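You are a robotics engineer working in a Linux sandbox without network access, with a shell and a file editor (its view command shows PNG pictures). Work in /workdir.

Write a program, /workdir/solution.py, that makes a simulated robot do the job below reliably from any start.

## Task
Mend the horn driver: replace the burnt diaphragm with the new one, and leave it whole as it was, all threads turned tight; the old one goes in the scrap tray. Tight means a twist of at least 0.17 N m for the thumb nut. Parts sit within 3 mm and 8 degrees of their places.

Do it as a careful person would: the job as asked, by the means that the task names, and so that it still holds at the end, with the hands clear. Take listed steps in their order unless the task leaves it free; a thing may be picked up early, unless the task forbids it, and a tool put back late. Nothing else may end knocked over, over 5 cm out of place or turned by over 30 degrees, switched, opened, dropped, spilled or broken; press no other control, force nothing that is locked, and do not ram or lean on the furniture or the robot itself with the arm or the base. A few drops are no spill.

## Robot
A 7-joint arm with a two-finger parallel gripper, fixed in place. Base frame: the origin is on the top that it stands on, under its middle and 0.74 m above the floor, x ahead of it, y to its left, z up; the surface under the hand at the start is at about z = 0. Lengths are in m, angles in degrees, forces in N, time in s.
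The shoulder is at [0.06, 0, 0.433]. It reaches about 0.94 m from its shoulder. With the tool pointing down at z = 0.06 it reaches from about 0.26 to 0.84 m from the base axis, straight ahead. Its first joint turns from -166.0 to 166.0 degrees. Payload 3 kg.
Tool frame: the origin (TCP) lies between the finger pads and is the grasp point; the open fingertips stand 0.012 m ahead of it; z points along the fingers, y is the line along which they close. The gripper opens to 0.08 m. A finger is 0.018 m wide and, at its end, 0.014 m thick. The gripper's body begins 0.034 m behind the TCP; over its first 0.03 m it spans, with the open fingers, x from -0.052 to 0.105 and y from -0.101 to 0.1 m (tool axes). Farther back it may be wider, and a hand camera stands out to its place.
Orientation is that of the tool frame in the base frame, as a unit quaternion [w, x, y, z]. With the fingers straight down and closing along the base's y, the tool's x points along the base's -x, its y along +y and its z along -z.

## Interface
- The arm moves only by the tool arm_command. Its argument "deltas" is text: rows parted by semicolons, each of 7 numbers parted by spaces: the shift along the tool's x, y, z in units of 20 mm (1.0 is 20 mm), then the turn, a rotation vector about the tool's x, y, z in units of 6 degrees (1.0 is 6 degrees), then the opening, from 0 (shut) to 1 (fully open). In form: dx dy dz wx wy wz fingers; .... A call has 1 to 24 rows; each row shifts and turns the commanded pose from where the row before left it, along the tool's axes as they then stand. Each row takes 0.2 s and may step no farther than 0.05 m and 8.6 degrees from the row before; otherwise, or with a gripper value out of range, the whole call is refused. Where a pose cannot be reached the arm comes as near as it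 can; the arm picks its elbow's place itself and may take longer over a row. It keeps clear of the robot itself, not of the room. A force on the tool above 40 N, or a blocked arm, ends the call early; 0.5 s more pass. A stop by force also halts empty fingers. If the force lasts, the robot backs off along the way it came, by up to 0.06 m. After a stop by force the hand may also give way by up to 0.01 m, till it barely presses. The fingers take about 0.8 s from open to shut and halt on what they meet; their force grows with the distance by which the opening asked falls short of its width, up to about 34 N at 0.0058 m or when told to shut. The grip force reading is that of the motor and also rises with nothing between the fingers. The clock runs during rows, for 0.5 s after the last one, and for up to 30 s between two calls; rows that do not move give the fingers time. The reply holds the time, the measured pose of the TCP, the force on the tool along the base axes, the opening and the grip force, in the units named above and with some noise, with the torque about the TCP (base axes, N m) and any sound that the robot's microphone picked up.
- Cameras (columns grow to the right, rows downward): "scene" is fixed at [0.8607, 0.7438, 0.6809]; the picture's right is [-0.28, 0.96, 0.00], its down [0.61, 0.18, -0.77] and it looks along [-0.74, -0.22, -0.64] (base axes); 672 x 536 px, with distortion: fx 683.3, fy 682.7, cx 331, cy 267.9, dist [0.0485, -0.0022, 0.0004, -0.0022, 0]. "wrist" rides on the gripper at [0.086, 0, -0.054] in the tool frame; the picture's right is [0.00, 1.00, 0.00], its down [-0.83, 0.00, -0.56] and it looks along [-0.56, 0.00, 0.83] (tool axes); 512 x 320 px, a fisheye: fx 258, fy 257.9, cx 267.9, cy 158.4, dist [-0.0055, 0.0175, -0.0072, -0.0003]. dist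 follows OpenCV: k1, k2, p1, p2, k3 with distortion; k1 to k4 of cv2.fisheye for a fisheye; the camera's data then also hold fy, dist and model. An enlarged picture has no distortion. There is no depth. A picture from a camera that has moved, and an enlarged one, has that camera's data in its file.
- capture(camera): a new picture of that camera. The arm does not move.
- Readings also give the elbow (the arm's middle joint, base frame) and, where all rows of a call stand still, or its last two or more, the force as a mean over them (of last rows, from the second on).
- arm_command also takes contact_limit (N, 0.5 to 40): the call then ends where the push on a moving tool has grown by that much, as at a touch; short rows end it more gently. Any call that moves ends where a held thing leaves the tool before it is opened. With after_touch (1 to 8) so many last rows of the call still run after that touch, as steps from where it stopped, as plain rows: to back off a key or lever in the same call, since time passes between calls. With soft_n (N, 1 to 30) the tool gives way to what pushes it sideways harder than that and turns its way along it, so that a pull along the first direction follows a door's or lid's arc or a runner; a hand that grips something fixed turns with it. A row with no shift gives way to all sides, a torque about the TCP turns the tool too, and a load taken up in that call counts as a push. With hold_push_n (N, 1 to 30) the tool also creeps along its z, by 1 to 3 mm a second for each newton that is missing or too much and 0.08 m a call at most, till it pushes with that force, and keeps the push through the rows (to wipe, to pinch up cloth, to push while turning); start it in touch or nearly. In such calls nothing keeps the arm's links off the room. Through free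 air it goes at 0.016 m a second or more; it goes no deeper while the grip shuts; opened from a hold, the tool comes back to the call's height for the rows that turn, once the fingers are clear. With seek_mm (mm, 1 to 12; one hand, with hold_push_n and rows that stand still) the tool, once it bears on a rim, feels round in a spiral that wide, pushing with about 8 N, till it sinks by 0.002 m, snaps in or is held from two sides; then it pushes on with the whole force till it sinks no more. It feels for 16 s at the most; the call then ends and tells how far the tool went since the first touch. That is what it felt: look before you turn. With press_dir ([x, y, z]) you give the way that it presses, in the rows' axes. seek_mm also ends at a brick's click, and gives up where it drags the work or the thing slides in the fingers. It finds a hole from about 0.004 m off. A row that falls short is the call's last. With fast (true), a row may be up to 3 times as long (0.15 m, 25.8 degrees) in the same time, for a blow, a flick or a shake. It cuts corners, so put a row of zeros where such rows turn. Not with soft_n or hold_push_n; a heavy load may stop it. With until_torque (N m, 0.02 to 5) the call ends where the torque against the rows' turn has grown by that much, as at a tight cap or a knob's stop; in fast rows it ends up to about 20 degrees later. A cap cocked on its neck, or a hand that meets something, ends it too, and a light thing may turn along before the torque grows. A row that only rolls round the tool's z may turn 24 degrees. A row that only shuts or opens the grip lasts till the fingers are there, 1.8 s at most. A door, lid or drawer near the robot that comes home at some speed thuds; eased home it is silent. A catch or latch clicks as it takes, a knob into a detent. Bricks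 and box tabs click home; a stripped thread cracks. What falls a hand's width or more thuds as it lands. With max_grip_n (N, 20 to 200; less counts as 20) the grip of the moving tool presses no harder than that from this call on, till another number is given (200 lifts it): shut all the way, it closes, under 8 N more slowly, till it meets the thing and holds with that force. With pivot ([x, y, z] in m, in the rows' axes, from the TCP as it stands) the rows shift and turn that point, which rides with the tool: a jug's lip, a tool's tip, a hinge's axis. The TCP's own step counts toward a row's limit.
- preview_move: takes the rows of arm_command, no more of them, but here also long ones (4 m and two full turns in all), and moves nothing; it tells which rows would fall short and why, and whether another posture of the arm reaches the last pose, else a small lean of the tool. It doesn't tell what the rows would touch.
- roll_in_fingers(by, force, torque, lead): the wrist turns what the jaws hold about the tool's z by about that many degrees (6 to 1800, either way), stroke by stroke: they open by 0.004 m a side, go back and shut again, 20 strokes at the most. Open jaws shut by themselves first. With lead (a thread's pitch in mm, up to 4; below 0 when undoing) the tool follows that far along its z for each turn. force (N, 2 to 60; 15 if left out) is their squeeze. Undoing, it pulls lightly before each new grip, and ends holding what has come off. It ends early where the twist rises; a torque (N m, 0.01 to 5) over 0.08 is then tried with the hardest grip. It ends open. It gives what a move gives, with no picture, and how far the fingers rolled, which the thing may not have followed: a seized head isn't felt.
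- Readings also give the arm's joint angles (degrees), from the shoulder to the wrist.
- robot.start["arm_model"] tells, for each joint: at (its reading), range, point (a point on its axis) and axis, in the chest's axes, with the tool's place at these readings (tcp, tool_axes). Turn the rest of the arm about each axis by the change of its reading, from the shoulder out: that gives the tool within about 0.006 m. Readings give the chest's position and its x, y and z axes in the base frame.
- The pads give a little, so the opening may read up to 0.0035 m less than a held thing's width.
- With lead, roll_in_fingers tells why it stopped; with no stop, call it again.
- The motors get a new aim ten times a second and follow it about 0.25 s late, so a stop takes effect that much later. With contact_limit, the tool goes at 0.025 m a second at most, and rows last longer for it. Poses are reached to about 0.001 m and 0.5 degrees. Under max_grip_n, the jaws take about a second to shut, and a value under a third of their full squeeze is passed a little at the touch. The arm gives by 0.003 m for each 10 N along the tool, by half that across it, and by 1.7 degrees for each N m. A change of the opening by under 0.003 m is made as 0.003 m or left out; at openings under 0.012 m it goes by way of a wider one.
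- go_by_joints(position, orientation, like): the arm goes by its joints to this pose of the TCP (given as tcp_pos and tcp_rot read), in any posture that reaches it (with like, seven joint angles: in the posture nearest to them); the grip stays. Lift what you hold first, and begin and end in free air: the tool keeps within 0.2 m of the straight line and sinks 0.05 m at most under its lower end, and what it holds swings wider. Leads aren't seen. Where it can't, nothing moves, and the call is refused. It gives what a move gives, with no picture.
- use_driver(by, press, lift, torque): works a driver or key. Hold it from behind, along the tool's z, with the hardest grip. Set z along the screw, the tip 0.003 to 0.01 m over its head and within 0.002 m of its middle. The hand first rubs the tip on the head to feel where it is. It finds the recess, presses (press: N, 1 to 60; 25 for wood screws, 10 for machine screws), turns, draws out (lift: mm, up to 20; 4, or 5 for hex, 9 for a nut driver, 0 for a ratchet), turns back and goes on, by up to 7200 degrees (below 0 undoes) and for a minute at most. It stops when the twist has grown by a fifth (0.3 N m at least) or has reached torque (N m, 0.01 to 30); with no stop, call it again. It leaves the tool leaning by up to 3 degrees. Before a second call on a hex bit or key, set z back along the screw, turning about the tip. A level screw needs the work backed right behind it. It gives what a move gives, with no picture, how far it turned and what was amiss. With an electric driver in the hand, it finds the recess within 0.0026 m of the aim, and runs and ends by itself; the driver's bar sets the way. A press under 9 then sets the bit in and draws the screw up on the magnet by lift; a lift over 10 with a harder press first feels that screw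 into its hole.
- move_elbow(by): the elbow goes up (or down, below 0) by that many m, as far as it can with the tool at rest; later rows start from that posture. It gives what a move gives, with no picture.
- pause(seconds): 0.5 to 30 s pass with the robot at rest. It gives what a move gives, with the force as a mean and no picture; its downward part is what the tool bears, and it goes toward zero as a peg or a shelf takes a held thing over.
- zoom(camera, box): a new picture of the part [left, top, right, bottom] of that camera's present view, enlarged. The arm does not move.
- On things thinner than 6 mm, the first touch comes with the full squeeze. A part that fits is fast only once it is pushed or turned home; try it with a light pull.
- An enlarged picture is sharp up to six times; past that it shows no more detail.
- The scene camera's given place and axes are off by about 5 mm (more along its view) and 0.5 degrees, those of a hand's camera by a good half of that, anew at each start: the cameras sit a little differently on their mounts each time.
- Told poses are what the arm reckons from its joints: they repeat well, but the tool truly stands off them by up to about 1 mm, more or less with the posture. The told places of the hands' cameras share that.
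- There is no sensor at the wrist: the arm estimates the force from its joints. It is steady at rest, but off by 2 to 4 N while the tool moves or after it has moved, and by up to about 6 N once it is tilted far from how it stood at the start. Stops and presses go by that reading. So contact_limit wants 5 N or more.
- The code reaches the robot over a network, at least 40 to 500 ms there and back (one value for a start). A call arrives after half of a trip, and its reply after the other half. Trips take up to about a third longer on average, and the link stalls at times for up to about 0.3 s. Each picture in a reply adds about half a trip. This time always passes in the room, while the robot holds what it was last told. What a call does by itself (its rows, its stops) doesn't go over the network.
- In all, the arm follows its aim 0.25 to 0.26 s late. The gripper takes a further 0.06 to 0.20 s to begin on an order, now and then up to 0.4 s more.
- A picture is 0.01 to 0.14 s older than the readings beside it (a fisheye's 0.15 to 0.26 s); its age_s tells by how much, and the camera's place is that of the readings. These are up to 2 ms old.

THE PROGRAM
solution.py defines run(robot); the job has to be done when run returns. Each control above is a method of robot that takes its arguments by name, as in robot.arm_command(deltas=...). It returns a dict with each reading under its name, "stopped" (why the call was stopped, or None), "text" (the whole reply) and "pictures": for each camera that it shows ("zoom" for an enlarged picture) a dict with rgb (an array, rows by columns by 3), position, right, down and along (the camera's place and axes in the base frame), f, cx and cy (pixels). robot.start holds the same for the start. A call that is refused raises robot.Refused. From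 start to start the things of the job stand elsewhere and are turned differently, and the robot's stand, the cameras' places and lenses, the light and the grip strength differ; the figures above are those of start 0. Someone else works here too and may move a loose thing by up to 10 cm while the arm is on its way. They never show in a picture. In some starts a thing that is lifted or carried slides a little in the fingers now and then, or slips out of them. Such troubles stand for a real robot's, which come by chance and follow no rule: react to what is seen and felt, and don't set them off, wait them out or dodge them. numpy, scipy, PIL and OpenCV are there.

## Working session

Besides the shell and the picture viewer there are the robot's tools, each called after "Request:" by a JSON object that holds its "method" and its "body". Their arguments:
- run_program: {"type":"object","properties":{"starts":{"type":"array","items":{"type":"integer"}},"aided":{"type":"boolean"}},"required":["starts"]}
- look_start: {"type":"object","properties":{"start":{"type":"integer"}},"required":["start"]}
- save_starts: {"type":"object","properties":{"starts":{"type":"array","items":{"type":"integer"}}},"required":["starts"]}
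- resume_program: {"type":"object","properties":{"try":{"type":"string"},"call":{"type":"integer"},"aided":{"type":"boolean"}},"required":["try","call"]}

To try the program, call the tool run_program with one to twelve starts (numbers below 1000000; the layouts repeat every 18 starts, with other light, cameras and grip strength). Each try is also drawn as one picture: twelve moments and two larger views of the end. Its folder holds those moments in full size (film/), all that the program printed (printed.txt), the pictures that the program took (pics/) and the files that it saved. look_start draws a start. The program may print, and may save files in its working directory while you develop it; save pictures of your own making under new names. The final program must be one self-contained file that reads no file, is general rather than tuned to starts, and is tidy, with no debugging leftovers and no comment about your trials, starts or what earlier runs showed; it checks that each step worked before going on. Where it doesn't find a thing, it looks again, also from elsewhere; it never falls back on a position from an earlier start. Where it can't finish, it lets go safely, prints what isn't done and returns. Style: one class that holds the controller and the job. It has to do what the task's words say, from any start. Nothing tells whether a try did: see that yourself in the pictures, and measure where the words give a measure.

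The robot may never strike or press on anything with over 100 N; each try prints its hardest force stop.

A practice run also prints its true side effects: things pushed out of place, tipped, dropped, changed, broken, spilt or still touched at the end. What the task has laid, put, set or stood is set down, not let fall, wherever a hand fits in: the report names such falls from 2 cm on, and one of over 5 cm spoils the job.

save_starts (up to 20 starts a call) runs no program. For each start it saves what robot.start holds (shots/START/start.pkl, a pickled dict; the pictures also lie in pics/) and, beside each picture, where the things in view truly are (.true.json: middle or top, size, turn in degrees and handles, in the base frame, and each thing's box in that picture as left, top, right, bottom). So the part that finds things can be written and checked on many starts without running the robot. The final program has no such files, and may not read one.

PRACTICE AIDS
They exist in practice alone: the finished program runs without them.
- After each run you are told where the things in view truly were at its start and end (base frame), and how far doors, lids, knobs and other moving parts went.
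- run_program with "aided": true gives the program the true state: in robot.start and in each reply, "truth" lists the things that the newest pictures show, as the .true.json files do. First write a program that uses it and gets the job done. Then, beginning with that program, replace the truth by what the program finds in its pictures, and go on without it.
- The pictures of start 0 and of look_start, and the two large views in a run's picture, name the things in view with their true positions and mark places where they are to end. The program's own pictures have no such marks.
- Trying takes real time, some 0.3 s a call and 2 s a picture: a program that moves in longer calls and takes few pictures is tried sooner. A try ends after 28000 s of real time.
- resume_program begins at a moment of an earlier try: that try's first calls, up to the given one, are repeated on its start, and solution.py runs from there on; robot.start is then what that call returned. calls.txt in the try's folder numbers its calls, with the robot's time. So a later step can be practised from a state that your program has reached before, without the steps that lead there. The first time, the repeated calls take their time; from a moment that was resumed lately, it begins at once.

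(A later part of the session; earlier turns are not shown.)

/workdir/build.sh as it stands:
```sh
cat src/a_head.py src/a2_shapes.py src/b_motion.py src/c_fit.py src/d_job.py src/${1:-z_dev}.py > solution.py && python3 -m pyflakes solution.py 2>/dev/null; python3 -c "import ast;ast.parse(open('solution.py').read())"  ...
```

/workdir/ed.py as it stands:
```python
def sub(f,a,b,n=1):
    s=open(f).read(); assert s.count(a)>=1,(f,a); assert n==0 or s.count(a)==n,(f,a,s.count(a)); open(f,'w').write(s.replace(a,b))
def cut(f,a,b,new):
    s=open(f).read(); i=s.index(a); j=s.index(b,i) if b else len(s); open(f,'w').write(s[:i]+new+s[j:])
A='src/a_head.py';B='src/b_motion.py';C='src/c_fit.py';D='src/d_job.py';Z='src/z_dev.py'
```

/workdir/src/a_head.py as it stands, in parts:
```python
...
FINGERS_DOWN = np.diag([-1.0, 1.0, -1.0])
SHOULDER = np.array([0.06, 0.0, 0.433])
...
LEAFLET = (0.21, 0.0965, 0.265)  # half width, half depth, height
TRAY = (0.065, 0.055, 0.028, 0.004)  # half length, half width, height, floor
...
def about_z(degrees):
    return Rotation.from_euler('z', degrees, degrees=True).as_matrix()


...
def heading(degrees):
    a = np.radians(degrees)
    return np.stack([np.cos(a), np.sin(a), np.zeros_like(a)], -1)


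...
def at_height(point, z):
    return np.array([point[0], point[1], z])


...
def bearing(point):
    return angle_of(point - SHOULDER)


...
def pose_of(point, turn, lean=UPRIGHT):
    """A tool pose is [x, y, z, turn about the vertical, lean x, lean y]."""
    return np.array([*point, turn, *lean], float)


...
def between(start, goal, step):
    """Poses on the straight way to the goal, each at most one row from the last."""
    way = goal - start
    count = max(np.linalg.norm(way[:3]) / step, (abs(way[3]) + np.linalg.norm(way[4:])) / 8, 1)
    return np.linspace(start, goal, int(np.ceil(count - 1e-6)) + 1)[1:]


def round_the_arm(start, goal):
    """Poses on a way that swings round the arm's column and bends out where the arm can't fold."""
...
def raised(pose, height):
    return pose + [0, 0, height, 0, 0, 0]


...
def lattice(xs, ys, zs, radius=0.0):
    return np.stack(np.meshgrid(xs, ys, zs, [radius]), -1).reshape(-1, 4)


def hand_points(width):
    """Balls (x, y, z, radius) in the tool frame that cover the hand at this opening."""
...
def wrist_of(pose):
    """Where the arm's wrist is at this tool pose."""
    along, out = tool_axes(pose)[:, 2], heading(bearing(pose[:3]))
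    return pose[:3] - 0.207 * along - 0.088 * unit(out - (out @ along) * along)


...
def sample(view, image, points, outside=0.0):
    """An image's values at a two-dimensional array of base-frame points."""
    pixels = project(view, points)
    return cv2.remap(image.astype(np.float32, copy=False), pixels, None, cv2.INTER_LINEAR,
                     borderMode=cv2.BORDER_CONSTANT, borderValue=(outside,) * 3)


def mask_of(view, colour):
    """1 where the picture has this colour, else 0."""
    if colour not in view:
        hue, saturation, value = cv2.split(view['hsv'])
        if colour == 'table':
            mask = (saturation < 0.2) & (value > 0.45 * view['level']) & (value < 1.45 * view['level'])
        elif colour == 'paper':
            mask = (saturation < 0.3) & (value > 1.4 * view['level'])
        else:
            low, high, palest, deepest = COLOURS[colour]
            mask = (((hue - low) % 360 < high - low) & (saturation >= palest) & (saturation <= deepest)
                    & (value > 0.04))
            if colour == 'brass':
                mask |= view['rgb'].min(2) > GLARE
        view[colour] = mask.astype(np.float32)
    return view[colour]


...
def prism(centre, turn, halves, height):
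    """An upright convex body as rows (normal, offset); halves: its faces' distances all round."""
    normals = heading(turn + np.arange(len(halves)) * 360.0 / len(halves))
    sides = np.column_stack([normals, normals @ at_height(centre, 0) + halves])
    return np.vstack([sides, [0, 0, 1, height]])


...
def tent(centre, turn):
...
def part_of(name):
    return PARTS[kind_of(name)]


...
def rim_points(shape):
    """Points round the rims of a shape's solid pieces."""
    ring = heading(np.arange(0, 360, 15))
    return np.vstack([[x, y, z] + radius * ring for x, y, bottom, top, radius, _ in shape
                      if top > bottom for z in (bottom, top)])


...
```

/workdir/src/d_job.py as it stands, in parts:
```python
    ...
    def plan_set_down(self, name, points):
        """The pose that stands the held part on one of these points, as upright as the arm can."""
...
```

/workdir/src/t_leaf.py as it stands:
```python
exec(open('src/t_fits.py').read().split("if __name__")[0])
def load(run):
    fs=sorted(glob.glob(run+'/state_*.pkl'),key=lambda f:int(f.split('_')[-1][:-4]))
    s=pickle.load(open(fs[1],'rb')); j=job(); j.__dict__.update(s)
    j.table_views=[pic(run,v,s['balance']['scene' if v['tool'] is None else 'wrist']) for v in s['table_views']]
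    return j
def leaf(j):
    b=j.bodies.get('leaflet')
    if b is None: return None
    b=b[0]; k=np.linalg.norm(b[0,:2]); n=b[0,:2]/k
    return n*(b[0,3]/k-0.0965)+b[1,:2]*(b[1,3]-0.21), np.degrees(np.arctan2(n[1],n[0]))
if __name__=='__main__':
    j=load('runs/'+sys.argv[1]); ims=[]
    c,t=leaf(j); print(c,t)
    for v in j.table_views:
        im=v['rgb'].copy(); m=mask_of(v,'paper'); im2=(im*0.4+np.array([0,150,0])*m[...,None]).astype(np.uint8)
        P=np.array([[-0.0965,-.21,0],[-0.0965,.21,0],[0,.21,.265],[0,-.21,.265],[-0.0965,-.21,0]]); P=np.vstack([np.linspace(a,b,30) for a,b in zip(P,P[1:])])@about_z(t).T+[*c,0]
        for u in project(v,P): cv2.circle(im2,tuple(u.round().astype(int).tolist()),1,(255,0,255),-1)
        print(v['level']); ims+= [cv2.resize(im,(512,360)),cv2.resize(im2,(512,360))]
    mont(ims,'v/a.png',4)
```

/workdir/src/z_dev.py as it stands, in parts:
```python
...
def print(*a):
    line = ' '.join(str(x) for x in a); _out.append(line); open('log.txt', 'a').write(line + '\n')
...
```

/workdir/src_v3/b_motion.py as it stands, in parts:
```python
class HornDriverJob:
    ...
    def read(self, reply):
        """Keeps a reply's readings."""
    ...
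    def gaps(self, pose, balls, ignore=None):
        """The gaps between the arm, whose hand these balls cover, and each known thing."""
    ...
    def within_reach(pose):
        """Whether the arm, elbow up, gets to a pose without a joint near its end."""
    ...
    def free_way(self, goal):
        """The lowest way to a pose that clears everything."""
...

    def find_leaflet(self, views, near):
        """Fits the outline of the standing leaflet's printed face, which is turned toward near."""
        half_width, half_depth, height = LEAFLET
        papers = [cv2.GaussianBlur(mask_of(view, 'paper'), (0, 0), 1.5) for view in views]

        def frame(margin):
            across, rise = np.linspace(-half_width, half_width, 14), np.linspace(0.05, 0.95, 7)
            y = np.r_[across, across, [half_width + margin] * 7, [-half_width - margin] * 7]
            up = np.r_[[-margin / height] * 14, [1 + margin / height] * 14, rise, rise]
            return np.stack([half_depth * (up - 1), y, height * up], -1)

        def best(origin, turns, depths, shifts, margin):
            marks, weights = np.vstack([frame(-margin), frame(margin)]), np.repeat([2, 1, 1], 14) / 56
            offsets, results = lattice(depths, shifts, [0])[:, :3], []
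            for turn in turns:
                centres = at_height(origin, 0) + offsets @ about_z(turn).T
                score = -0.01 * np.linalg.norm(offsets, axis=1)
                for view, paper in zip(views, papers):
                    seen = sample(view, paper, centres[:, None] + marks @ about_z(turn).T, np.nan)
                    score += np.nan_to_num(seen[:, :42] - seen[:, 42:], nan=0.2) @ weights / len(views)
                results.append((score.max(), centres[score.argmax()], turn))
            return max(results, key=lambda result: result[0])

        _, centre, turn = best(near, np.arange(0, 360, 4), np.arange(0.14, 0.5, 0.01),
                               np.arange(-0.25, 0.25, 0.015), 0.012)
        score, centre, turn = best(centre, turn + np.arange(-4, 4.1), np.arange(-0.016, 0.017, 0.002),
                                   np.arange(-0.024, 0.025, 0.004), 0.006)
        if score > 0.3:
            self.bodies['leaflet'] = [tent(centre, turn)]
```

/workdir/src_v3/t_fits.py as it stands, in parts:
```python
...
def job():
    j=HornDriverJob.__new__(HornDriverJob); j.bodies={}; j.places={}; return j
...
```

View /workdir/v/a.png

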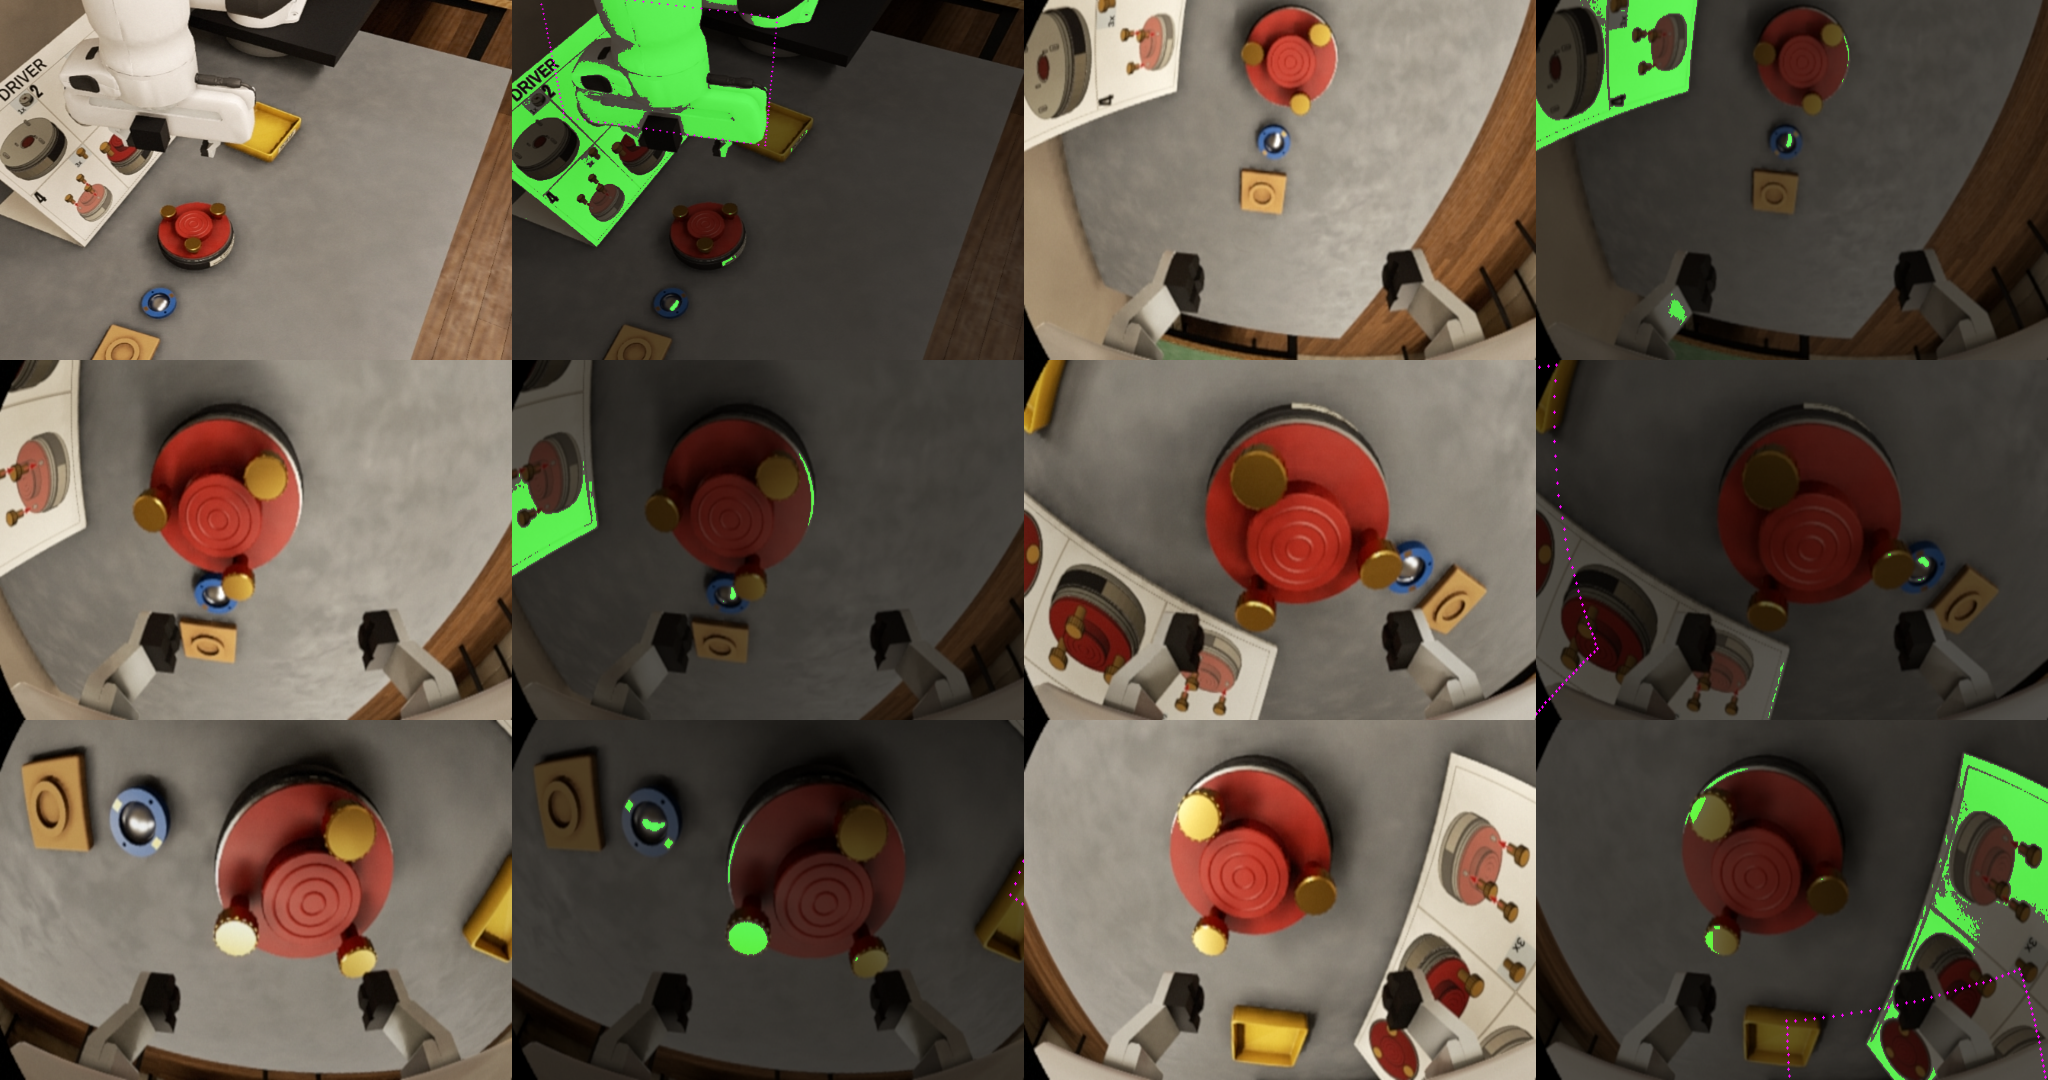

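```bash
cd /workdir && cat > e2.py <<'EOF'
from ed import *
cut(B,"    def find_leaflet(self, views, near):",None,'''    def find_leaflet(self, views, near):
        """Fits the outline of the standing leaflet's printed face, which is turned toward near."""
        half_width, half_depth, height = LEAFLET
        whites = [np.log(cv2.GaussianBlur(view['image'].min(2), (0, 0), 1.2) + 0.05) for view in views]

        def frame(margin):
            across, rise = np.linspace(-half_width, half_width, 14), np.linspace(0.05, 0.95, 7)
            y = np.r_[across, across, [half_width + margin] * 7, [-half_width - margin] * 7]
            up = np.r_[[-margin / height] * 14, [1 + margin / height] * 14, rise, rise]
            return np.stack([half_depth * (up - 1), y, height * up], -1)

        def best(origin, turns, depths, shifts, margin):
            marks, weights = np.vstack([frame(-margin), frame(margin)]), np.repeat([2, 1, 1], 14) / 56
            offsets, results = lattice(depths, shifts, [0])[:, :3], []
            for turn in turns:
                centres = at_height(origin, 0) + offsets @ about_z(turn).T
                score = -0.01 * np.linalg.norm(offsets, axis=1)
                for view, white in zip(views, whites):
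                    seen = sample(view, white, centres[:, None] + marks @ about_z(turn).T, np.nan)
                    brighter = np.clip((seen[:, :42] - seen[:, 42:]) / 0.25, -0.3, 1)
                    score += np.nan_to_num(brighter - 0.35) @ weights
                results.append((score.max(), centres[score.argmax()], turn))
            return max(results, key=lambda result: result[0])

        _, centre, turn = best(near, np.arange(0, 360, 4), np.arange(0.14, 0.5, 0.01),
                               np.arange(-0.25, 0.25, 0.015), 0.012)
        score, centre, turn = best(centre, turn + np.arange(-4, 4.1), np.arange(-0.016, 0.017, 0.002),
                                   np.arange(-0.024, 0.025, 0.004), 0.006)
        self.leaflet_score = score
        if score > 0.2:
            self.bodies['leaflet'] = [tent(centre, turn)]
''')
sub(A,'''        elif colour == 'paper':
            mask = (saturation < 0.3) & (value > 1.4 * view['level'])
''','')
EOF
python3 e2.py && sh build.sh && cat > src/t_leaf2.py <<'EOF'
exec(open('src/t_leaf.py').read().split("if __name__=='__main__':\n    j=")[0])
for run in sorted(glob.glob('runs/029_*')+glob.glob('runs/026_*')):
    j=load(run); old=leaf(j); out=[]
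    for views in (j.table_views[:2],j.table_views):
        j.bodies.pop('leaflet',None); t=time.time(); j.find_leaflet(views,j.driver[0]); out.append((leaf(j),round(float(j.leaflet_score),2)))
    print(run,old[0]*1000,round(old[1]),*['| %s %s'%(o and ((o[0]*1000).round(),round(o[1])),s) for o,s in out],'%.1fs'%(time.time()-t))
EOF
python3 src/t_leaf2.py
```

```text
1485 solution.py
runs/026_start0 [  9.94 765.52] 140 | (array([ 10., 764.]), 139) 0.7 | (array([ 10., 764.]), 140) 1.82 8.6s
runs/026_start10 [ 432.05 -148.08] -80 | (array([ 435., -150.]), -79) 0.51 | (array([ 431., -150.]), -80) 1.26 6.2s
runs/026_start11 [561.51 515.15] -9 | (array([562., 519.]), -9) 0.62 | (array([559., 511.]), -9) 1.25 6.1s
runs/026_start12 [567.82 602.48] 3 | (array([569., 598.]), 2) 0.61 | (array([569., 603.]), 3) 1.34 6.0s
runs/026_start13 [ 581.03 -106.7 ] -99 | (array([ 585., -131.]), -100) 0.22 | (array([ 580., -108.]), -99) 0.63 6.1s
runs/026_start6 [697.24 -76.76] -98 | (array([696., -79.]), -98) 0.46 | (array([699., -80.]), -98) 1.32 6.4s
runs/026_start8 [659.88 328.25] -51 | (array([647., 321.]), -52) 0.49 | (array([659., 325.]), -50) 1.25 6.5s
runs/026_start9 [289.61 483.43] 130 | (array([280., 476.]), 131) 0.51 | (array([291., 486.]), 131) 1.23 5.9s
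runs/029_start10 [ 430.8  -148.06] -80 | (array([ 431., -152.]), -79) 0.49 | (array([ 431., -150.]), -80) 1.13 6.1s
runs/029_start14 [722.48 230.38] -40 | (array([720., 229.]), -41) 0.36 | (array([720., 229.]), -41) 1.15 6.5s
runs/029_start15 [739.15  76.71] -33 | (array([743.,  77.]), -33) 0.43 | (array([739.,  75.]), -33) 1.18 6.3s
runs/029_start16 [341.36 -89.39] -165 | None 0.07 | (array([ 533., -102.]), -89) 1.09 6.4s
runs/029_start17 [ 273.57 -350.45] -152 | (array([ 262., -341.]), -151) 0.38 | (array([ 267., -347.]), -152) 1.3 6.5s
runs/029_start2 [-167.64 -476.76] 180 | (array([-166., -471.]), 179) 0.53 | (array([-166., -471.]), 179) 1.33 5.8s
runs/029_start3 [-186.56 -482.4 ] -172 | (array([-183., -476.]), -173) 0.34 | (array([-183., -476.]), -173) 1.12 5.8s
runs/029_start4 [ -94.3  -451.66] -175 | (array([ -95., -450.]), -175) 0.39 | (array([ -95., -454.]), -176) 1.13 5.9s
```

```bash
cd /workdir && python3 - <<'EOF'
import glob,re,numpy as np
for f in sorted(glob.glob('runs/02[69]_*/joints.txt')):
    J=[];P=[];N=[]
    for l in open(f):
        a=re.findall(r'\[([^\]]*)\]',l); J.append(eval(a[0])); P.append(eval(a[1])); N.append(int(l.split()[0]))
    J=np.array(J); N=np.array(N)
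    big=N[np.abs(J[:,4])>75]
    print(f[5:16],'j5',J[:,4].min(),J[:,4].max(),'j6min',J[:,5].min(),'j3',J[:,2].min(),J[:,2].max(),len(big),big[:14])
EOF
cat > src/t_way.py <<'EOF'
exec(open('src/t_leaf.py').read().split("if __name__=='__main__':\n    j=")[0])
run='runs/029_start17'
fs=sorted(glob.glob(run+'/state_*.pkl'),key=lambda f:int(f.split('_')[-1][:-4])); print(fs)
s=pickle.load(open(run+'/state_176.pkl','rb')); j=job(); j.__dict__.update(s)
j.tray=(np.array([.203,.073,.004]),131.)
half_length, half_width, height, floor = TRAY; centre,turn=j.tray
j.bodies['tray'] = [prism(centre + (out - 0.002) * heading(turn + side), turn + side, [0.004, span] * 2, height) for side, out, span in zip((0, 90, 180, 270), [half_length, half_width] * 2,[half_width, half_length] * 2)]
p=np.array([.4382,-.127,.094]); j.aim=pose_of(p,bearing(p)+179); j.pose=j.aim; j.held='burnt'; j.in_hand=(np.array([0,0,.0074]),FINGERS_DOWN@about_z(-122.8)); del j.bodies['burnt']; j.opening=.05; j.grip=0
j.arm_reaches=lambda p:True
offsets = lattice([0, -0.01, 0.01, -0.02, 0.02], [0, -0.01, 0.01], [0])[:, :3]
g=j.plan_set_down('burnt',centre+offsets@about_z(turn).T); print(g*[1000,1000,1000,1,1,1],g[3]-bearing(g[:3]))
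b=hand_points(.05); print(list(j.bodies))
for h in np.arange(0,0.3,0.02):
    q=raised(g,h); print(h,(j.gaps(q,b)*1000).round(),np.linalg.norm(wrist_of(q)-SHOULDER).round(3),j.within_reach(q))
try: print(len(j.free_way(raised(g,.035))))
except LookupError as e: print(e)
EOF
python3 src/t_way.py
```

```text
026_start0/ j5 -84.6 38.8 j6min -3.2 j3 -24.9 45.7 9 [307 308 309 310 311 312 313 314 315]
026_start10 j5 -84.7 140.5 j6min -33.5 j3 -73.0 43.2 18 [139 140 141 142 143 144 145 231 233 234 235 236 237 240]
026_start11 j5 -58.2 54.9 j6min -19.6 j3 -35.4 43.9 0 []
026_start12 j5 -63.5 31.8 j6min -6.5 j3 -26.7 42.5 0 []
026_start13 j5 -63.8 35.3 j6min -17.6 j3 -24.6 36.3 0 []
026_start6/ j5 -57.3 50.0 j6min -16.3 j3 -35.0 38.7 0 []
026_start8/ j5 -63.0 60.0 j6min -20.5 j3 -40.2 41.7 0 []
026_start9/ j5 -55.5 62.1 j6min -10.4 j3 -29.9 39.6 0 []
029_start10 j5 -84.4 163.3 j6min -32.7 j3 -55.4 43.2 164 [145 146 147 148 149 150 240 241 242 243 244 245 246 247]
029_start14 j5 -68.5 48.9 j6min -19.7 j3 -36.7 40.4 0 []
029_start15 j5 -65.7 19.1 j6min -9.3 j3 -15.8 39.1 0 []
029_start16 j5 -52.8 44.1 j6min 16.1 j3 -33.1 40.8 0 []
029_start17 j5 -69.1 53.3 j6min -10.5 j3 -38.8 49.2 0 []
029_start2/ j5 -109.3 56.5 j6min -15.9 j3 -38.3 38.6 9 [100 101 102 103 104 105 106 107 109]
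029_start3/ j5 -62.1 70.8 j6min -23.9 j3 -39.9 40.8 0 []
029_start4/ j5 -77.7 99.4 j6min -12.8 j3 -156.0 42.9 14 [205 206 207 208 209 210 211 332 333 334 335 336 337 338]
['runs/029_start17/state_0.pkl', 'runs/029_start17/state_22.pkl', 'runs/029_start17/state_64.pkl', 'runs/029_start17/state_106.pkl', 'runs/029_start17/state_149.pkl', 'runs/029_start17/state_176.pkl', 'runs/029_start17/state_271.pkl', 'runs/029_start17/state_312.pkl', 'runs/029_start17/state_345.pkl', 'runs/029_start17/state_400.pkl', 'runs/029_start17/state_454.pkl', 'runs/029_start17/state_505.pkl', 'runs/029_start17/state_525.pkl', 'runs/029_start17/state_545.pkl']
[213.15  81.07  26.34 197.04 -12.    20.78] 169.15119740231916
['stand', 'leaflet', 'magnet', 'cork', 'tray', 'new', 'first nut', 'second nut', 'third nut', 'cover']
0.0 [ 20.  60.  23.  96. 122. 284.  13. 372. 239. 151.  74. 270.] 0.254 True
0.02 [ 40.  60.  23.  96. 122. 284.  13. 372. 239. 151.  74. 270.] 0.24 True
0.04 [ 60.  60.  23.  98. 122. 284.  20. 372. 239. 151.  78. 270.] 0.227 False
0.06 [ 80.  60.  23.  99. 122. 284.  40. 372. 239. 151.  83. 270.] 0.215 False
0.08 [100.  60.  28. 101. 126. 284.  60. 372. 239. 151.  83. 273.] 0.204 False
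0.1 [120.  60.  39. 102. 126. 284.  80. 372. 239. 151.  93. 273.] 0.195 False
0.12 [140.  60.  39. 104. 138. 284. 100. 372. 239. 157. 111. 273.] 0.188 False
0.14 [160.  60.  44. 105. 144. 284. 120. 372. 239. 161. 130. 273.] 0.182 False
0.16 [180.  60.  58. 107. 162. 284. 140. 372. 240. 161. 150. 273.] 0.178 False
0.18 [200.  60.  78. 114. 171. 284. 160. 372. 240. 173. 170. 273.] 0.177 False
0.2 [220.  60.  98. 121. 186. 290. 180. 372. 240. 191. 184. 273.] 0.178 False
0.22 [240.  60. 118. 127. 192. 290. 200. 372. 250. 210. 199. 283.] 0.181 False
0.24 [260.  60. 138. 134. 200. 299. 220. 372. 250. 230. 218. 290.] 0.186 False
0.26 [280.  60. 158. 141. 217. 306. 240. 372. 254. 246. 238. 290.] 0.194 False
0.28 [300.  60. 178. 148. 230. 323. 260. 378. 272. 264. 258. 298.] 0.202 False
there is no free way for the arm
```

```bash
cd /workdir && awk '($1>=190 && $1<=225) || ($1>=326 && $1<=342)' runs/029_start4/joints.txt | cut -c1-130; cat >> src/t_way.py <<'EOF'
goal=raised(g,.035); start=j.aim
centre, axes = j.in_hand
load = centre + rim_points(part_of(j.held)['shape']) @ axes.T
balls = np.vstack([b, np.column_stack([load, np.zeros(len(load))])])
for height in (0.12,0.2):
    lifted = pose_of(at_height(start, height), start[3], start[4:]); over = pose_of(at_height(goal, height), goal[3], goal[4:])
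    corners, way = [start, lifted, over, goal], [start]
    for a, b in zip(corners, corners[1:]):
        for pose in [] if np.allclose(a, b) else round_the_arm(a, b):
            way += list(between(way[-1], pose, 0.045))
    for p in way: print((p*[1000,1000,1000,1,1,1]).round(),(j.gaps(p,balls)*1000).round())
EOF
python3 src/t_way.py | tail -48
```

```text
190 arm_command [-76.4, 19.1, 6.1, 148.7, -10.5, 12.5, -66.8] [0.2196, -0.3993, 0.1404] [0.111, -0.174, 0.7049] [2.1, 1.7, -0.6]
191 arm_command [-74.0, 24.5, 3.6, 147.2, -12.0, 8.5, -64.5] [0.2204, -0.3992, 0.1113] [0.1219, -0.1972, 0.686] [0.8, 1.5, -1.7]
193 arm_command [-72.6, 28.9, 2.0, 145.6, -12.7, 5.6, -63.9] [0.2202, -0.3992, 0.0885] [0.13, -0.214, 0.6699] [1.0, 1.6, 0.2]
194 arm_command [-72.7, 29.0, 2.0, 145.5, -12.7, 5.7, -63.9] [0.22, -0.4, 0.0881] [0.13, -0.214, 0.6699] [1.1, 1.4, -0.8]
195 arm_command [-74.4, 29.3, 3.4, 145.2, -12.5, 5.9, -65.0] [0.2206, -0.4003, 0.0872] [0.1259, -0.2168, 0.6678] [1.0, -0.5, -0.3]
196 arm_command [-73.5, 29.1, 2.7, 145.5, -12.5, 5.3, -64.3] [0.2209, -0.4002, 0.0882] [0.1278, -0.2151, 0.6692] [1.1, 0.4, 0.0]
197 arm_command [-72.2, 33.4, 1.4, 143.8, -12.9, 2.6, -63.8] [0.221, -0.3997, 0.0651] [0.1359, -0.2313, 0.6509] [0.9, 1.5, -0.4]
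198 arm_command [-71.4, 33.4, 0.8, 143.7, -12.9, 2.9, -63.5] [0.221, -0.3999, 0.0652] [0.1379, -0.2301, 0.6519] [0.4, 2.5, -0.3]
199 arm_command [-72.6, 29.5, 1.9, 145.3, -12.7, 5.3, -63.8] [0.2205, -0.3999, 0.0856] [0.1309, -0.2159, 0.6671] [1.0, 1.5, -2.3]
200 arm_command [-73.1, 28.0, 2.4, 145.9, -12.6, 6.2, -64.0] [0.2203, -0.3998, 0.0932] [0.128, -0.2111, 0.6732] [1.3, 0.7, -2.0]
203 arm_command [-41.8, 27.7, 1.6, 164.5, -67.7, 17.5, -115.1] [0.2135, -0.0974, 0.0615] [0.225, -0.145, 0.675] [2.1, -0.5, -1.9]
204 arm_command [-42.0, 27.7, 1.7, 164.5, -67.6, 17.4, -115.9] [0.2136, -0.0975, 0.0615] [0.225, -0.145, 0.675] [1.2, -0.1, -2.1]
205 arm_command [-38.3, 35.9, -2.2, 159.4, -75.5, 14.4, -107.7] [0.2129, -0.0978, 0.031] [0.2559, -0.1589, 0.6412] [1.4, 1.1, -1.2
206 arm_command [-38.3, 35.9, -2.2, 159.4, -75.5, 14.4, -107.7] [0.2129, -0.0978, 0.0311] [0.2559, -0.1589, 0.6412] [1.4, 1.1, -1.
207 arm_command [-38.1, 36.2, -2.5, 159.3, -76.1, 14.2, -107.2] [0.2119, -0.0975, 0.0301] [0.257, -0.1591, 0.639] [1.1, 0.5, -1.3]
208 arm_command [-37.7, 36.0, -3.1, 159.3, -77.7, 13.7, -106.4] [0.2115, -0.0985, 0.031] [0.257, -0.158, 0.6401] [2.4, 0.4, -0.9]
209 arm_command [-38.0, 36.0, -2.3, 159.3, -75.9, 14.4, -107.7] [0.213, -0.0978, 0.0311] [0.257, -0.158, 0.6401] [2.1, -1.1, -1.8]
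210 arm_command [-37.8, 36.8, -2.6, 158.7, -76.5, 14.1, -107.0] [0.2135, -0.0982, 0.0275] [0.2598, -0.1591, 0.6371] [1.2, -0.1, -0
211 arm_command [-37.9, 36.6, -2.7, 158.9, -76.8, 13.8, -107.1] [0.2127, -0.0979, 0.0283] [0.2591, -0.1599, 0.6372] [2.0, -1.5, 1.
212 arm_command [-43.6, 25.6, 6.1, 164.3, -60.8, 19.7, -120.6] [0.2308, -0.0979, 0.0688] [0.2191, -0.1391, 0.682] [1.1, 1.2, -0.9]
215 arm_command [-63.8, 11.6, 25.3, 163.4, -10.4, 36.6, -172.4] [0.2513, -0.134, 0.1329] [0.152, -0.1069, 0.7279] [2.5, 0.4, -1.4]
218 arm_command [-60.1, 19.5, 20.8, 162.0, -18.4, 31.2, -166.8] [0.2519, -0.1247, 0.1015] [0.174, -0.14, 0.7051] [1.4, -0.8, -1.1]
222 arm_command [-47.0, 20.7, 7.2, 155.8, -34.7, 4.5, -153.5] [0.3759, -0.1957, 0.1151] [0.1959, -0.131, 0.7] [0.6, 0.2, -0.2]
225 arm_command [-75.3, 18.6, 16.9, 160.3, -19.0, 23.0, -166.5] [0.2292, -0.2232, 0.1043] [0.1279, -0.1639, 0.7072] [1.3, -0.5, -1
326 arm_command [-17.3, 20.0, -6.0, 157.8, 38.6, 3.0, 1.3] [0.3599, -0.1914, 0.1145] [0.2341, -0.0631, 0.7021] [0.0, -0.3, -1.2]
329 arm_command [-17.3, 20.0, -6.0, 157.8, 38.6, 3.0, 1.3] [0.3599, -0.1914, 0.1145] [0.2341, -0.0631, 0.7021] [0.0, -0.3, -1.2]
330 arm_command [-20.8, 32.5, 1.6, 147.7, 72.8, -0.9, 30.2] [0.3597, -0.1923, 0.0639] [0.285, -0.083, 0.6551] [0.6, 1.1, -1.6]
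332 arm_command [-26.9, 38.0, 7.5, 142.7, 83.3, -4.6, 18.1] [0.3593, -0.1923, 0.041] [0.2959, -0.1081, 0.6319] [1.3, 1.8, 0.1]
333 arm_command [-26.4, 38.0, 7.0, 142.7, 82.9, -4.3, 19.3] [0.3602, -0.1925, 0.0408] [0.2972, -0.106, 0.632] [1.5, 0.8, -0.3]
334 arm_command [-26.1, 37.7, 6.7, 143.1, 82.3, -4.1, 19.5] [0.3599, -0.1924, 0.0422] [0.2961, -0.1049, 0.6329] [1.6, 1.4, -1.2]
335 arm_command [-29.2, 43.4, 9.3, 136.0, 99.4, -6.4, 0.6] [0.3603, -0.1926, 0.0198] [0.3079, -0.1229, 0.6069] [1.1, 1.5, -0.6]
336 arm_command [-29.5, 43.4, 9.6, 136.1, 98.8, -6.7, 1.1] [0.3603, -0.1924, 0.0198] [0.3071, -0.124, 0.6069] [2.6, -0.7, 0.9]
337 arm_command [-27.6, 38.2, 8.0, 142.9, 81.2, -4.9, 20.0] [0.3597, -0.1925, 0.04] [0.2949, -0.11, 0.631] [0.2, 1.0, -3.2]
338 arm_command [-24.8, 36.3, 5.4, 144.6, 78.5, -3.2, 23.5] [0.3595, -0.1925, 0.0478] [0.293, -0.0991, 0.639] [0.0, 0.8, -3.5]
342 arm_command [-35.0, 29.4, -23.6, 143.2, 50.2, 14.6, 14.1] [0.2203, -0.3996, 0.1067] [0.2219, -0.1541, 0.6711] [1.5, 1.9, -2.5]
0.1 [120.  60.  39. 102. 126. 284.  80. 372. 239. 151.  93. 273.] 0.195 False
0.12 [140.  60.  39. 104. 138. 284. 100. 372. 239. 157. 111. 273.] 0.188 False
0.14 [160.  60.  44. 105. 144. 284. 120. 372. 239. 161. 130. 273.] 0.182 False
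0.16 [180.  60.  58. 107. 162. 284. 140. 372. 240. 161. 150. 273.] 0.178 False
0.18 [200.  60.  78. 114. 171. 284. 160. 372. 240. 173. 170. 273.] 0.177 False
0.2 [220.  60.  98. 121. 186. 290. 180. 372. 240. 191. 184. 273.] 0.178 False
0.22 [240.  60. 118. 127. 192. 290. 200. 372. 250. 210. 199. 283.] 0.181 False
0.24 [260.  60. 138. 134. 200. 299. 220. 372. 250. 230. 218. 290.] 0.186 False
0.26 [280.  60. 158. 141. 217. 306. 240. 372. 254. 246. 238. 290.] 0.194 False
0.28 [300.  60. 178. 148. 230. 323. 260. 378. 272. 264. 258. 298.] 0.202 False
there is no free way for the arm
[ 438. -127.   94.  160.    0.    0.] [122. 267. 135.  92.  16.  71. 159. 121.  98.  93.  98. 130.]
[ 438. -127.  120.  160.    0.    0.] [148. 267. 147.  97.  42.  97. 159. 147. 109. 105. 124. 149.]
[427. -94. 120. 164.  -1.   2.] [146. 247. 149. 102.  41. 100. 131. 143. 104.  82. 102. 146.]
[412. -63. 120. 167.  -2.   4.] [145. 228. 152. 106.  40. 131. 120. 141. 112.  76.  76. 146.]
[396. -35. 120. 170.  -3.   6.] [143. 208. 154. 110.  40. 133. 108. 164. 119.  74.  74. 142.]
[377.  -9. 120. 174.  -4.   8.] [142. 189. 156. 114.  52. 132.  78. 190. 117.  78.  73. 142.]
[356.  13. 120. 177.  -5.   9.] [139. 170. 158. 118.  62. 148.  75. 222. 112.  94.  72. 149.]
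[334.  33. 120. 180.  -7.  11.] [137. 152. 140. 114.  88. 179.  74. 255. 111. 108.  72. 171.]
[311.  49. 120. 184.  -8.  13.] [133. 133. 118. 110.  92. 206.  73. 285. 137. 103.  73. 182.]
[292.  63. 120. 187.  -9.  15.] [128. 121. 100. 108.  99. 221.  72. 308. 155.  98.  89. 198.]
[279.  77. 120. 190. -10.  17.] [123. 114.  88. 117. 103. 237.  71. 322. 176.  98.  93. 209.]
[263.  89. 120. 194. -11.  19.] [119. 106.  74. 123. 108. 253.  70. 337. 197. 118.  89. 229.]
[249. 100. 120. 197. -12.  21.] [114. 100.  58. 122. 121. 268.  70. 351. 204. 132.  86. 250.]
[236.  93.  91. 197. -12.  21.] [ 85.  86.  46. 104. 121. 274.  40. 358. 216. 138.  69. 257.]
[218.  84.  61. 197. -12.  21.] [ 55.  66.  28.  98. 122. 282.  12. 369. 234. 148.  73. 267.]
[ 438. -127.   94.  160.    0.    0.] [122. 267. 135.  92.  16.  71. 159. 121.  98.  93.  98. 130.]
[ 438. -127.  120.  160.    0.    0.] [148. 267. 148.  98.  42.  98. 159. 147. 109. 105. 124. 150.]
[ 438. -127.  147.  160.    0.    0.] [175. 267. 174. 114.  69. 116. 168. 165. 110. 106. 135. 160.]
[ 438. -127.  174.  160.    0.    0.] [202. 267. 200. 119.  95. 143. 180. 165. 131. 131. 136. 187.]
[ 438. -127.  200.  160.    0.    0.] [228. 267. 222. 131. 122. 169. 205. 172. 157. 157. 157. 187.]
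[427. -94. 200. 164.  -1.   2.] [226. 247. 218. 135. 121. 168. 176. 192. 156. 156. 156. 182.]
[412. -63. 200. 167.  -2.   4.] [225. 228. 210. 138. 120. 167. 158. 218. 155. 155. 155. 188.]
[396. -35. 200. 170.  -3.   6.] [223. 208. 195. 142. 119. 174. 156. 215. 154. 154. 154. 197.]
[377.  -9. 200. 174.  -4.   8.] [222. 189. 179. 145. 118. 190. 155. 213. 153. 153. 153. 206.]
[356.  13. 200. 177.  -5.   9.] [219. 170. 160. 149. 117. 204. 154. 224. 168. 152. 152. 201.]
[334.  33. 200. 180.  -7.  11.] [217. 152. 140. 149. 120. 203. 154. 255. 188. 152. 152. 199.]
[322.  51. 200. 184.  -8.  13.] [213. 145. 137. 153. 126. 208. 153. 281. 183. 151. 151. 208.]
[310.  68. 200. 187.  -9.  15.] [208. 139. 131. 155. 138. 227. 152. 296. 178. 150. 150. 204.]
[294.  83. 200. 190. -10.  17.] [203. 130. 116. 156. 150. 243. 151. 311. 178. 161. 149. 208.]
[280.  96. 200. 194. -11.  19.] [199. 124. 101. 156. 164. 250. 150. 326. 196. 169. 148. 227.]
[264. 108. 200. 197. -12.  21.] [194. 118.  86. 156. 163. 267. 150. 341. 212. 165. 148. 240.]
[238.  94. 186. 197. -12.  21.] [180.  88.  65. 132. 152. 273. 136. 357. 225. 153. 145. 256.]
[263. 107. 172. 197. -12.  21.] [166. 116.  84. 133. 138. 262. 122. 342. 203. 139. 124. 241.]
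[257. 104. 145. 197. -12.  21.] [139. 110.  67. 132. 124. 265.  94. 345. 202. 135. 109. 245.]
[249. 100. 117. 197. -12.  21.] [111. 100.  58. 121. 121. 268.  66. 351. 204. 130.  83. 250.]
[236.  93.  89. 197. -12.  21.] [ 83.  86.  46. 104. 121. 274.  39. 358. 216. 138.  69. 257.]
[218.  84.  61. 197. -12.  21.] [ 55.  66.  28.  98. 122. 282.  12. 369. 234. 148.  73. 267.]
```

```bash
cd /workdir && sed -n 76,120p src/z_exp.py; sed -n 260,270p runs/029_start10/calls.txt | cut -c1-150; ls runs/029_start10 runs/029_start2
```

```text
        s.say('== step', step.__name__, *a); return super().attempt(step, *a)
    def see_tray(s, view, least):
        r = super().see_tray(view, least); s.say('tray', r, s.tray and ((s.tray[0] * 1000).round(), round(s.tray[1]))); return r


def run(robot):
    job = Dev(Proxy(robot)); data = []
    try:
        job.survey()
        for name in NUTS: job.attempt(job.put_aside, name)
        for name in NUTS:
          try:
            job.pick(name); goal = job.plan_seating(name); job.see_driver(goal[3]); goal = job.plan_seating(name)
            job.travel(raised(goal, 0.035)); job.measure_held(); goal = job.plan_seating(name)
            stud = at_height(job.seat_of(name)[0], 0)
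            job.fit(job.stud_shape(0.057), (stud, np.eye(3)), [job.close_up(at_height(stud, 0.062), 0.016)], [0.001, 0.001, 0, 0, 0, 0], FINE); job.keep('stud', stud)
            print('stud', (job.lastfit[1][0] - stud) @ tool_axes(goal) * 1000, job.sup)
            rec = dict(name=name, goal=goal, in_hand=job.in_hand, stud=stud, n=job.robot.n, probes=[]); data.append(rec)
            T = tool_axes(goal); top = pose_of(at_height(goal, 0.0935), goal[3])
            job.approach(top)
            offs = [(x, y) for x, y in [(0, 0), (-3, 0), (3, 0), (0, 3), (0, -3), (-2.2, 0), (2.2, 0), (0, 2.2), (0, -2.2), (-1.5, 0), (1.5, 0), (0, 1.5), (0, -1.5), (1.5, 1.5), (-1.5, -1.5), (1.5, -1.5), (-1.5, 1.5), (-0.8, 0), (0.8, 0), (0, 0.8), (0, -0.8)][::-1]]
            offs = sorted(offs, key=lambda o: -np.hypot(*o))
            for x, y in offs:
                p = top.copy(); p[:3] += T @ [x, y, 0] / 1000
                job.move(p, rest=1); before = job.pose.copy()
                job.move(pose_of(at_height(p, 0.0892), goal[3]), 0.0007, rest=1, contact_limit=6)
                rec['probes'].append((x, y, before, job.pose.copy(), job.reply['force']))
                print('probe', x, y, ((before - goal)[:3] @ T * 1000)[:2].round(1), ((job.pose - goal)[:3] @ T * 1000)[:2].round(1), 'z %.1f' % (job.pose[2] * 1000), job.reply['force'])
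                job.move(pose_of(at_height(job.aim, 0.0935), goal[3]), 0.002)
                pickle.dump(data, open('data.pkl', 'wb'))
            job.move(raised(job.aim, 0.03), 0.005); job.measure_held(); job.park()
          except LookupError as e:
            print(e); job.recover()
    except Exception: print(traceback.format_exc())
260 503.7 s arm_command
261 504.8 s arm_command
262 505.8 s arm_command
263 508.1 s arm_command
264 509.3 s arm_command
265 511.9 s arm_command
266 513.1 s arm_command
267 513.3 s zoom
268 514.1 s preview_move
269 514.3 s preview_move
270 515.5 s arm_command
runs/029_start10:
calls.txt
film
film.png
fits.pkl
joints.txt
log.txt
pics
printed.txt
solution.py
state_0.pkl
state_110.pkl
state_152.pkl
state_178.pkl
state_213.pkl
state_22.pkl
state_65.pkl

runs/029_start2:
calls.txt
film
film.png
fits.pkl
joints.txt
log.txt
pics
printed.txt
solution.py
state_0.pkl
state_108.pkl
state_153.pkl
state_173.pkl
state_209.pkl
state_22.pkl
state_246.pkl
state_279.pkl
state_331.pkl
state_519.pkl
state_66.pkl
```

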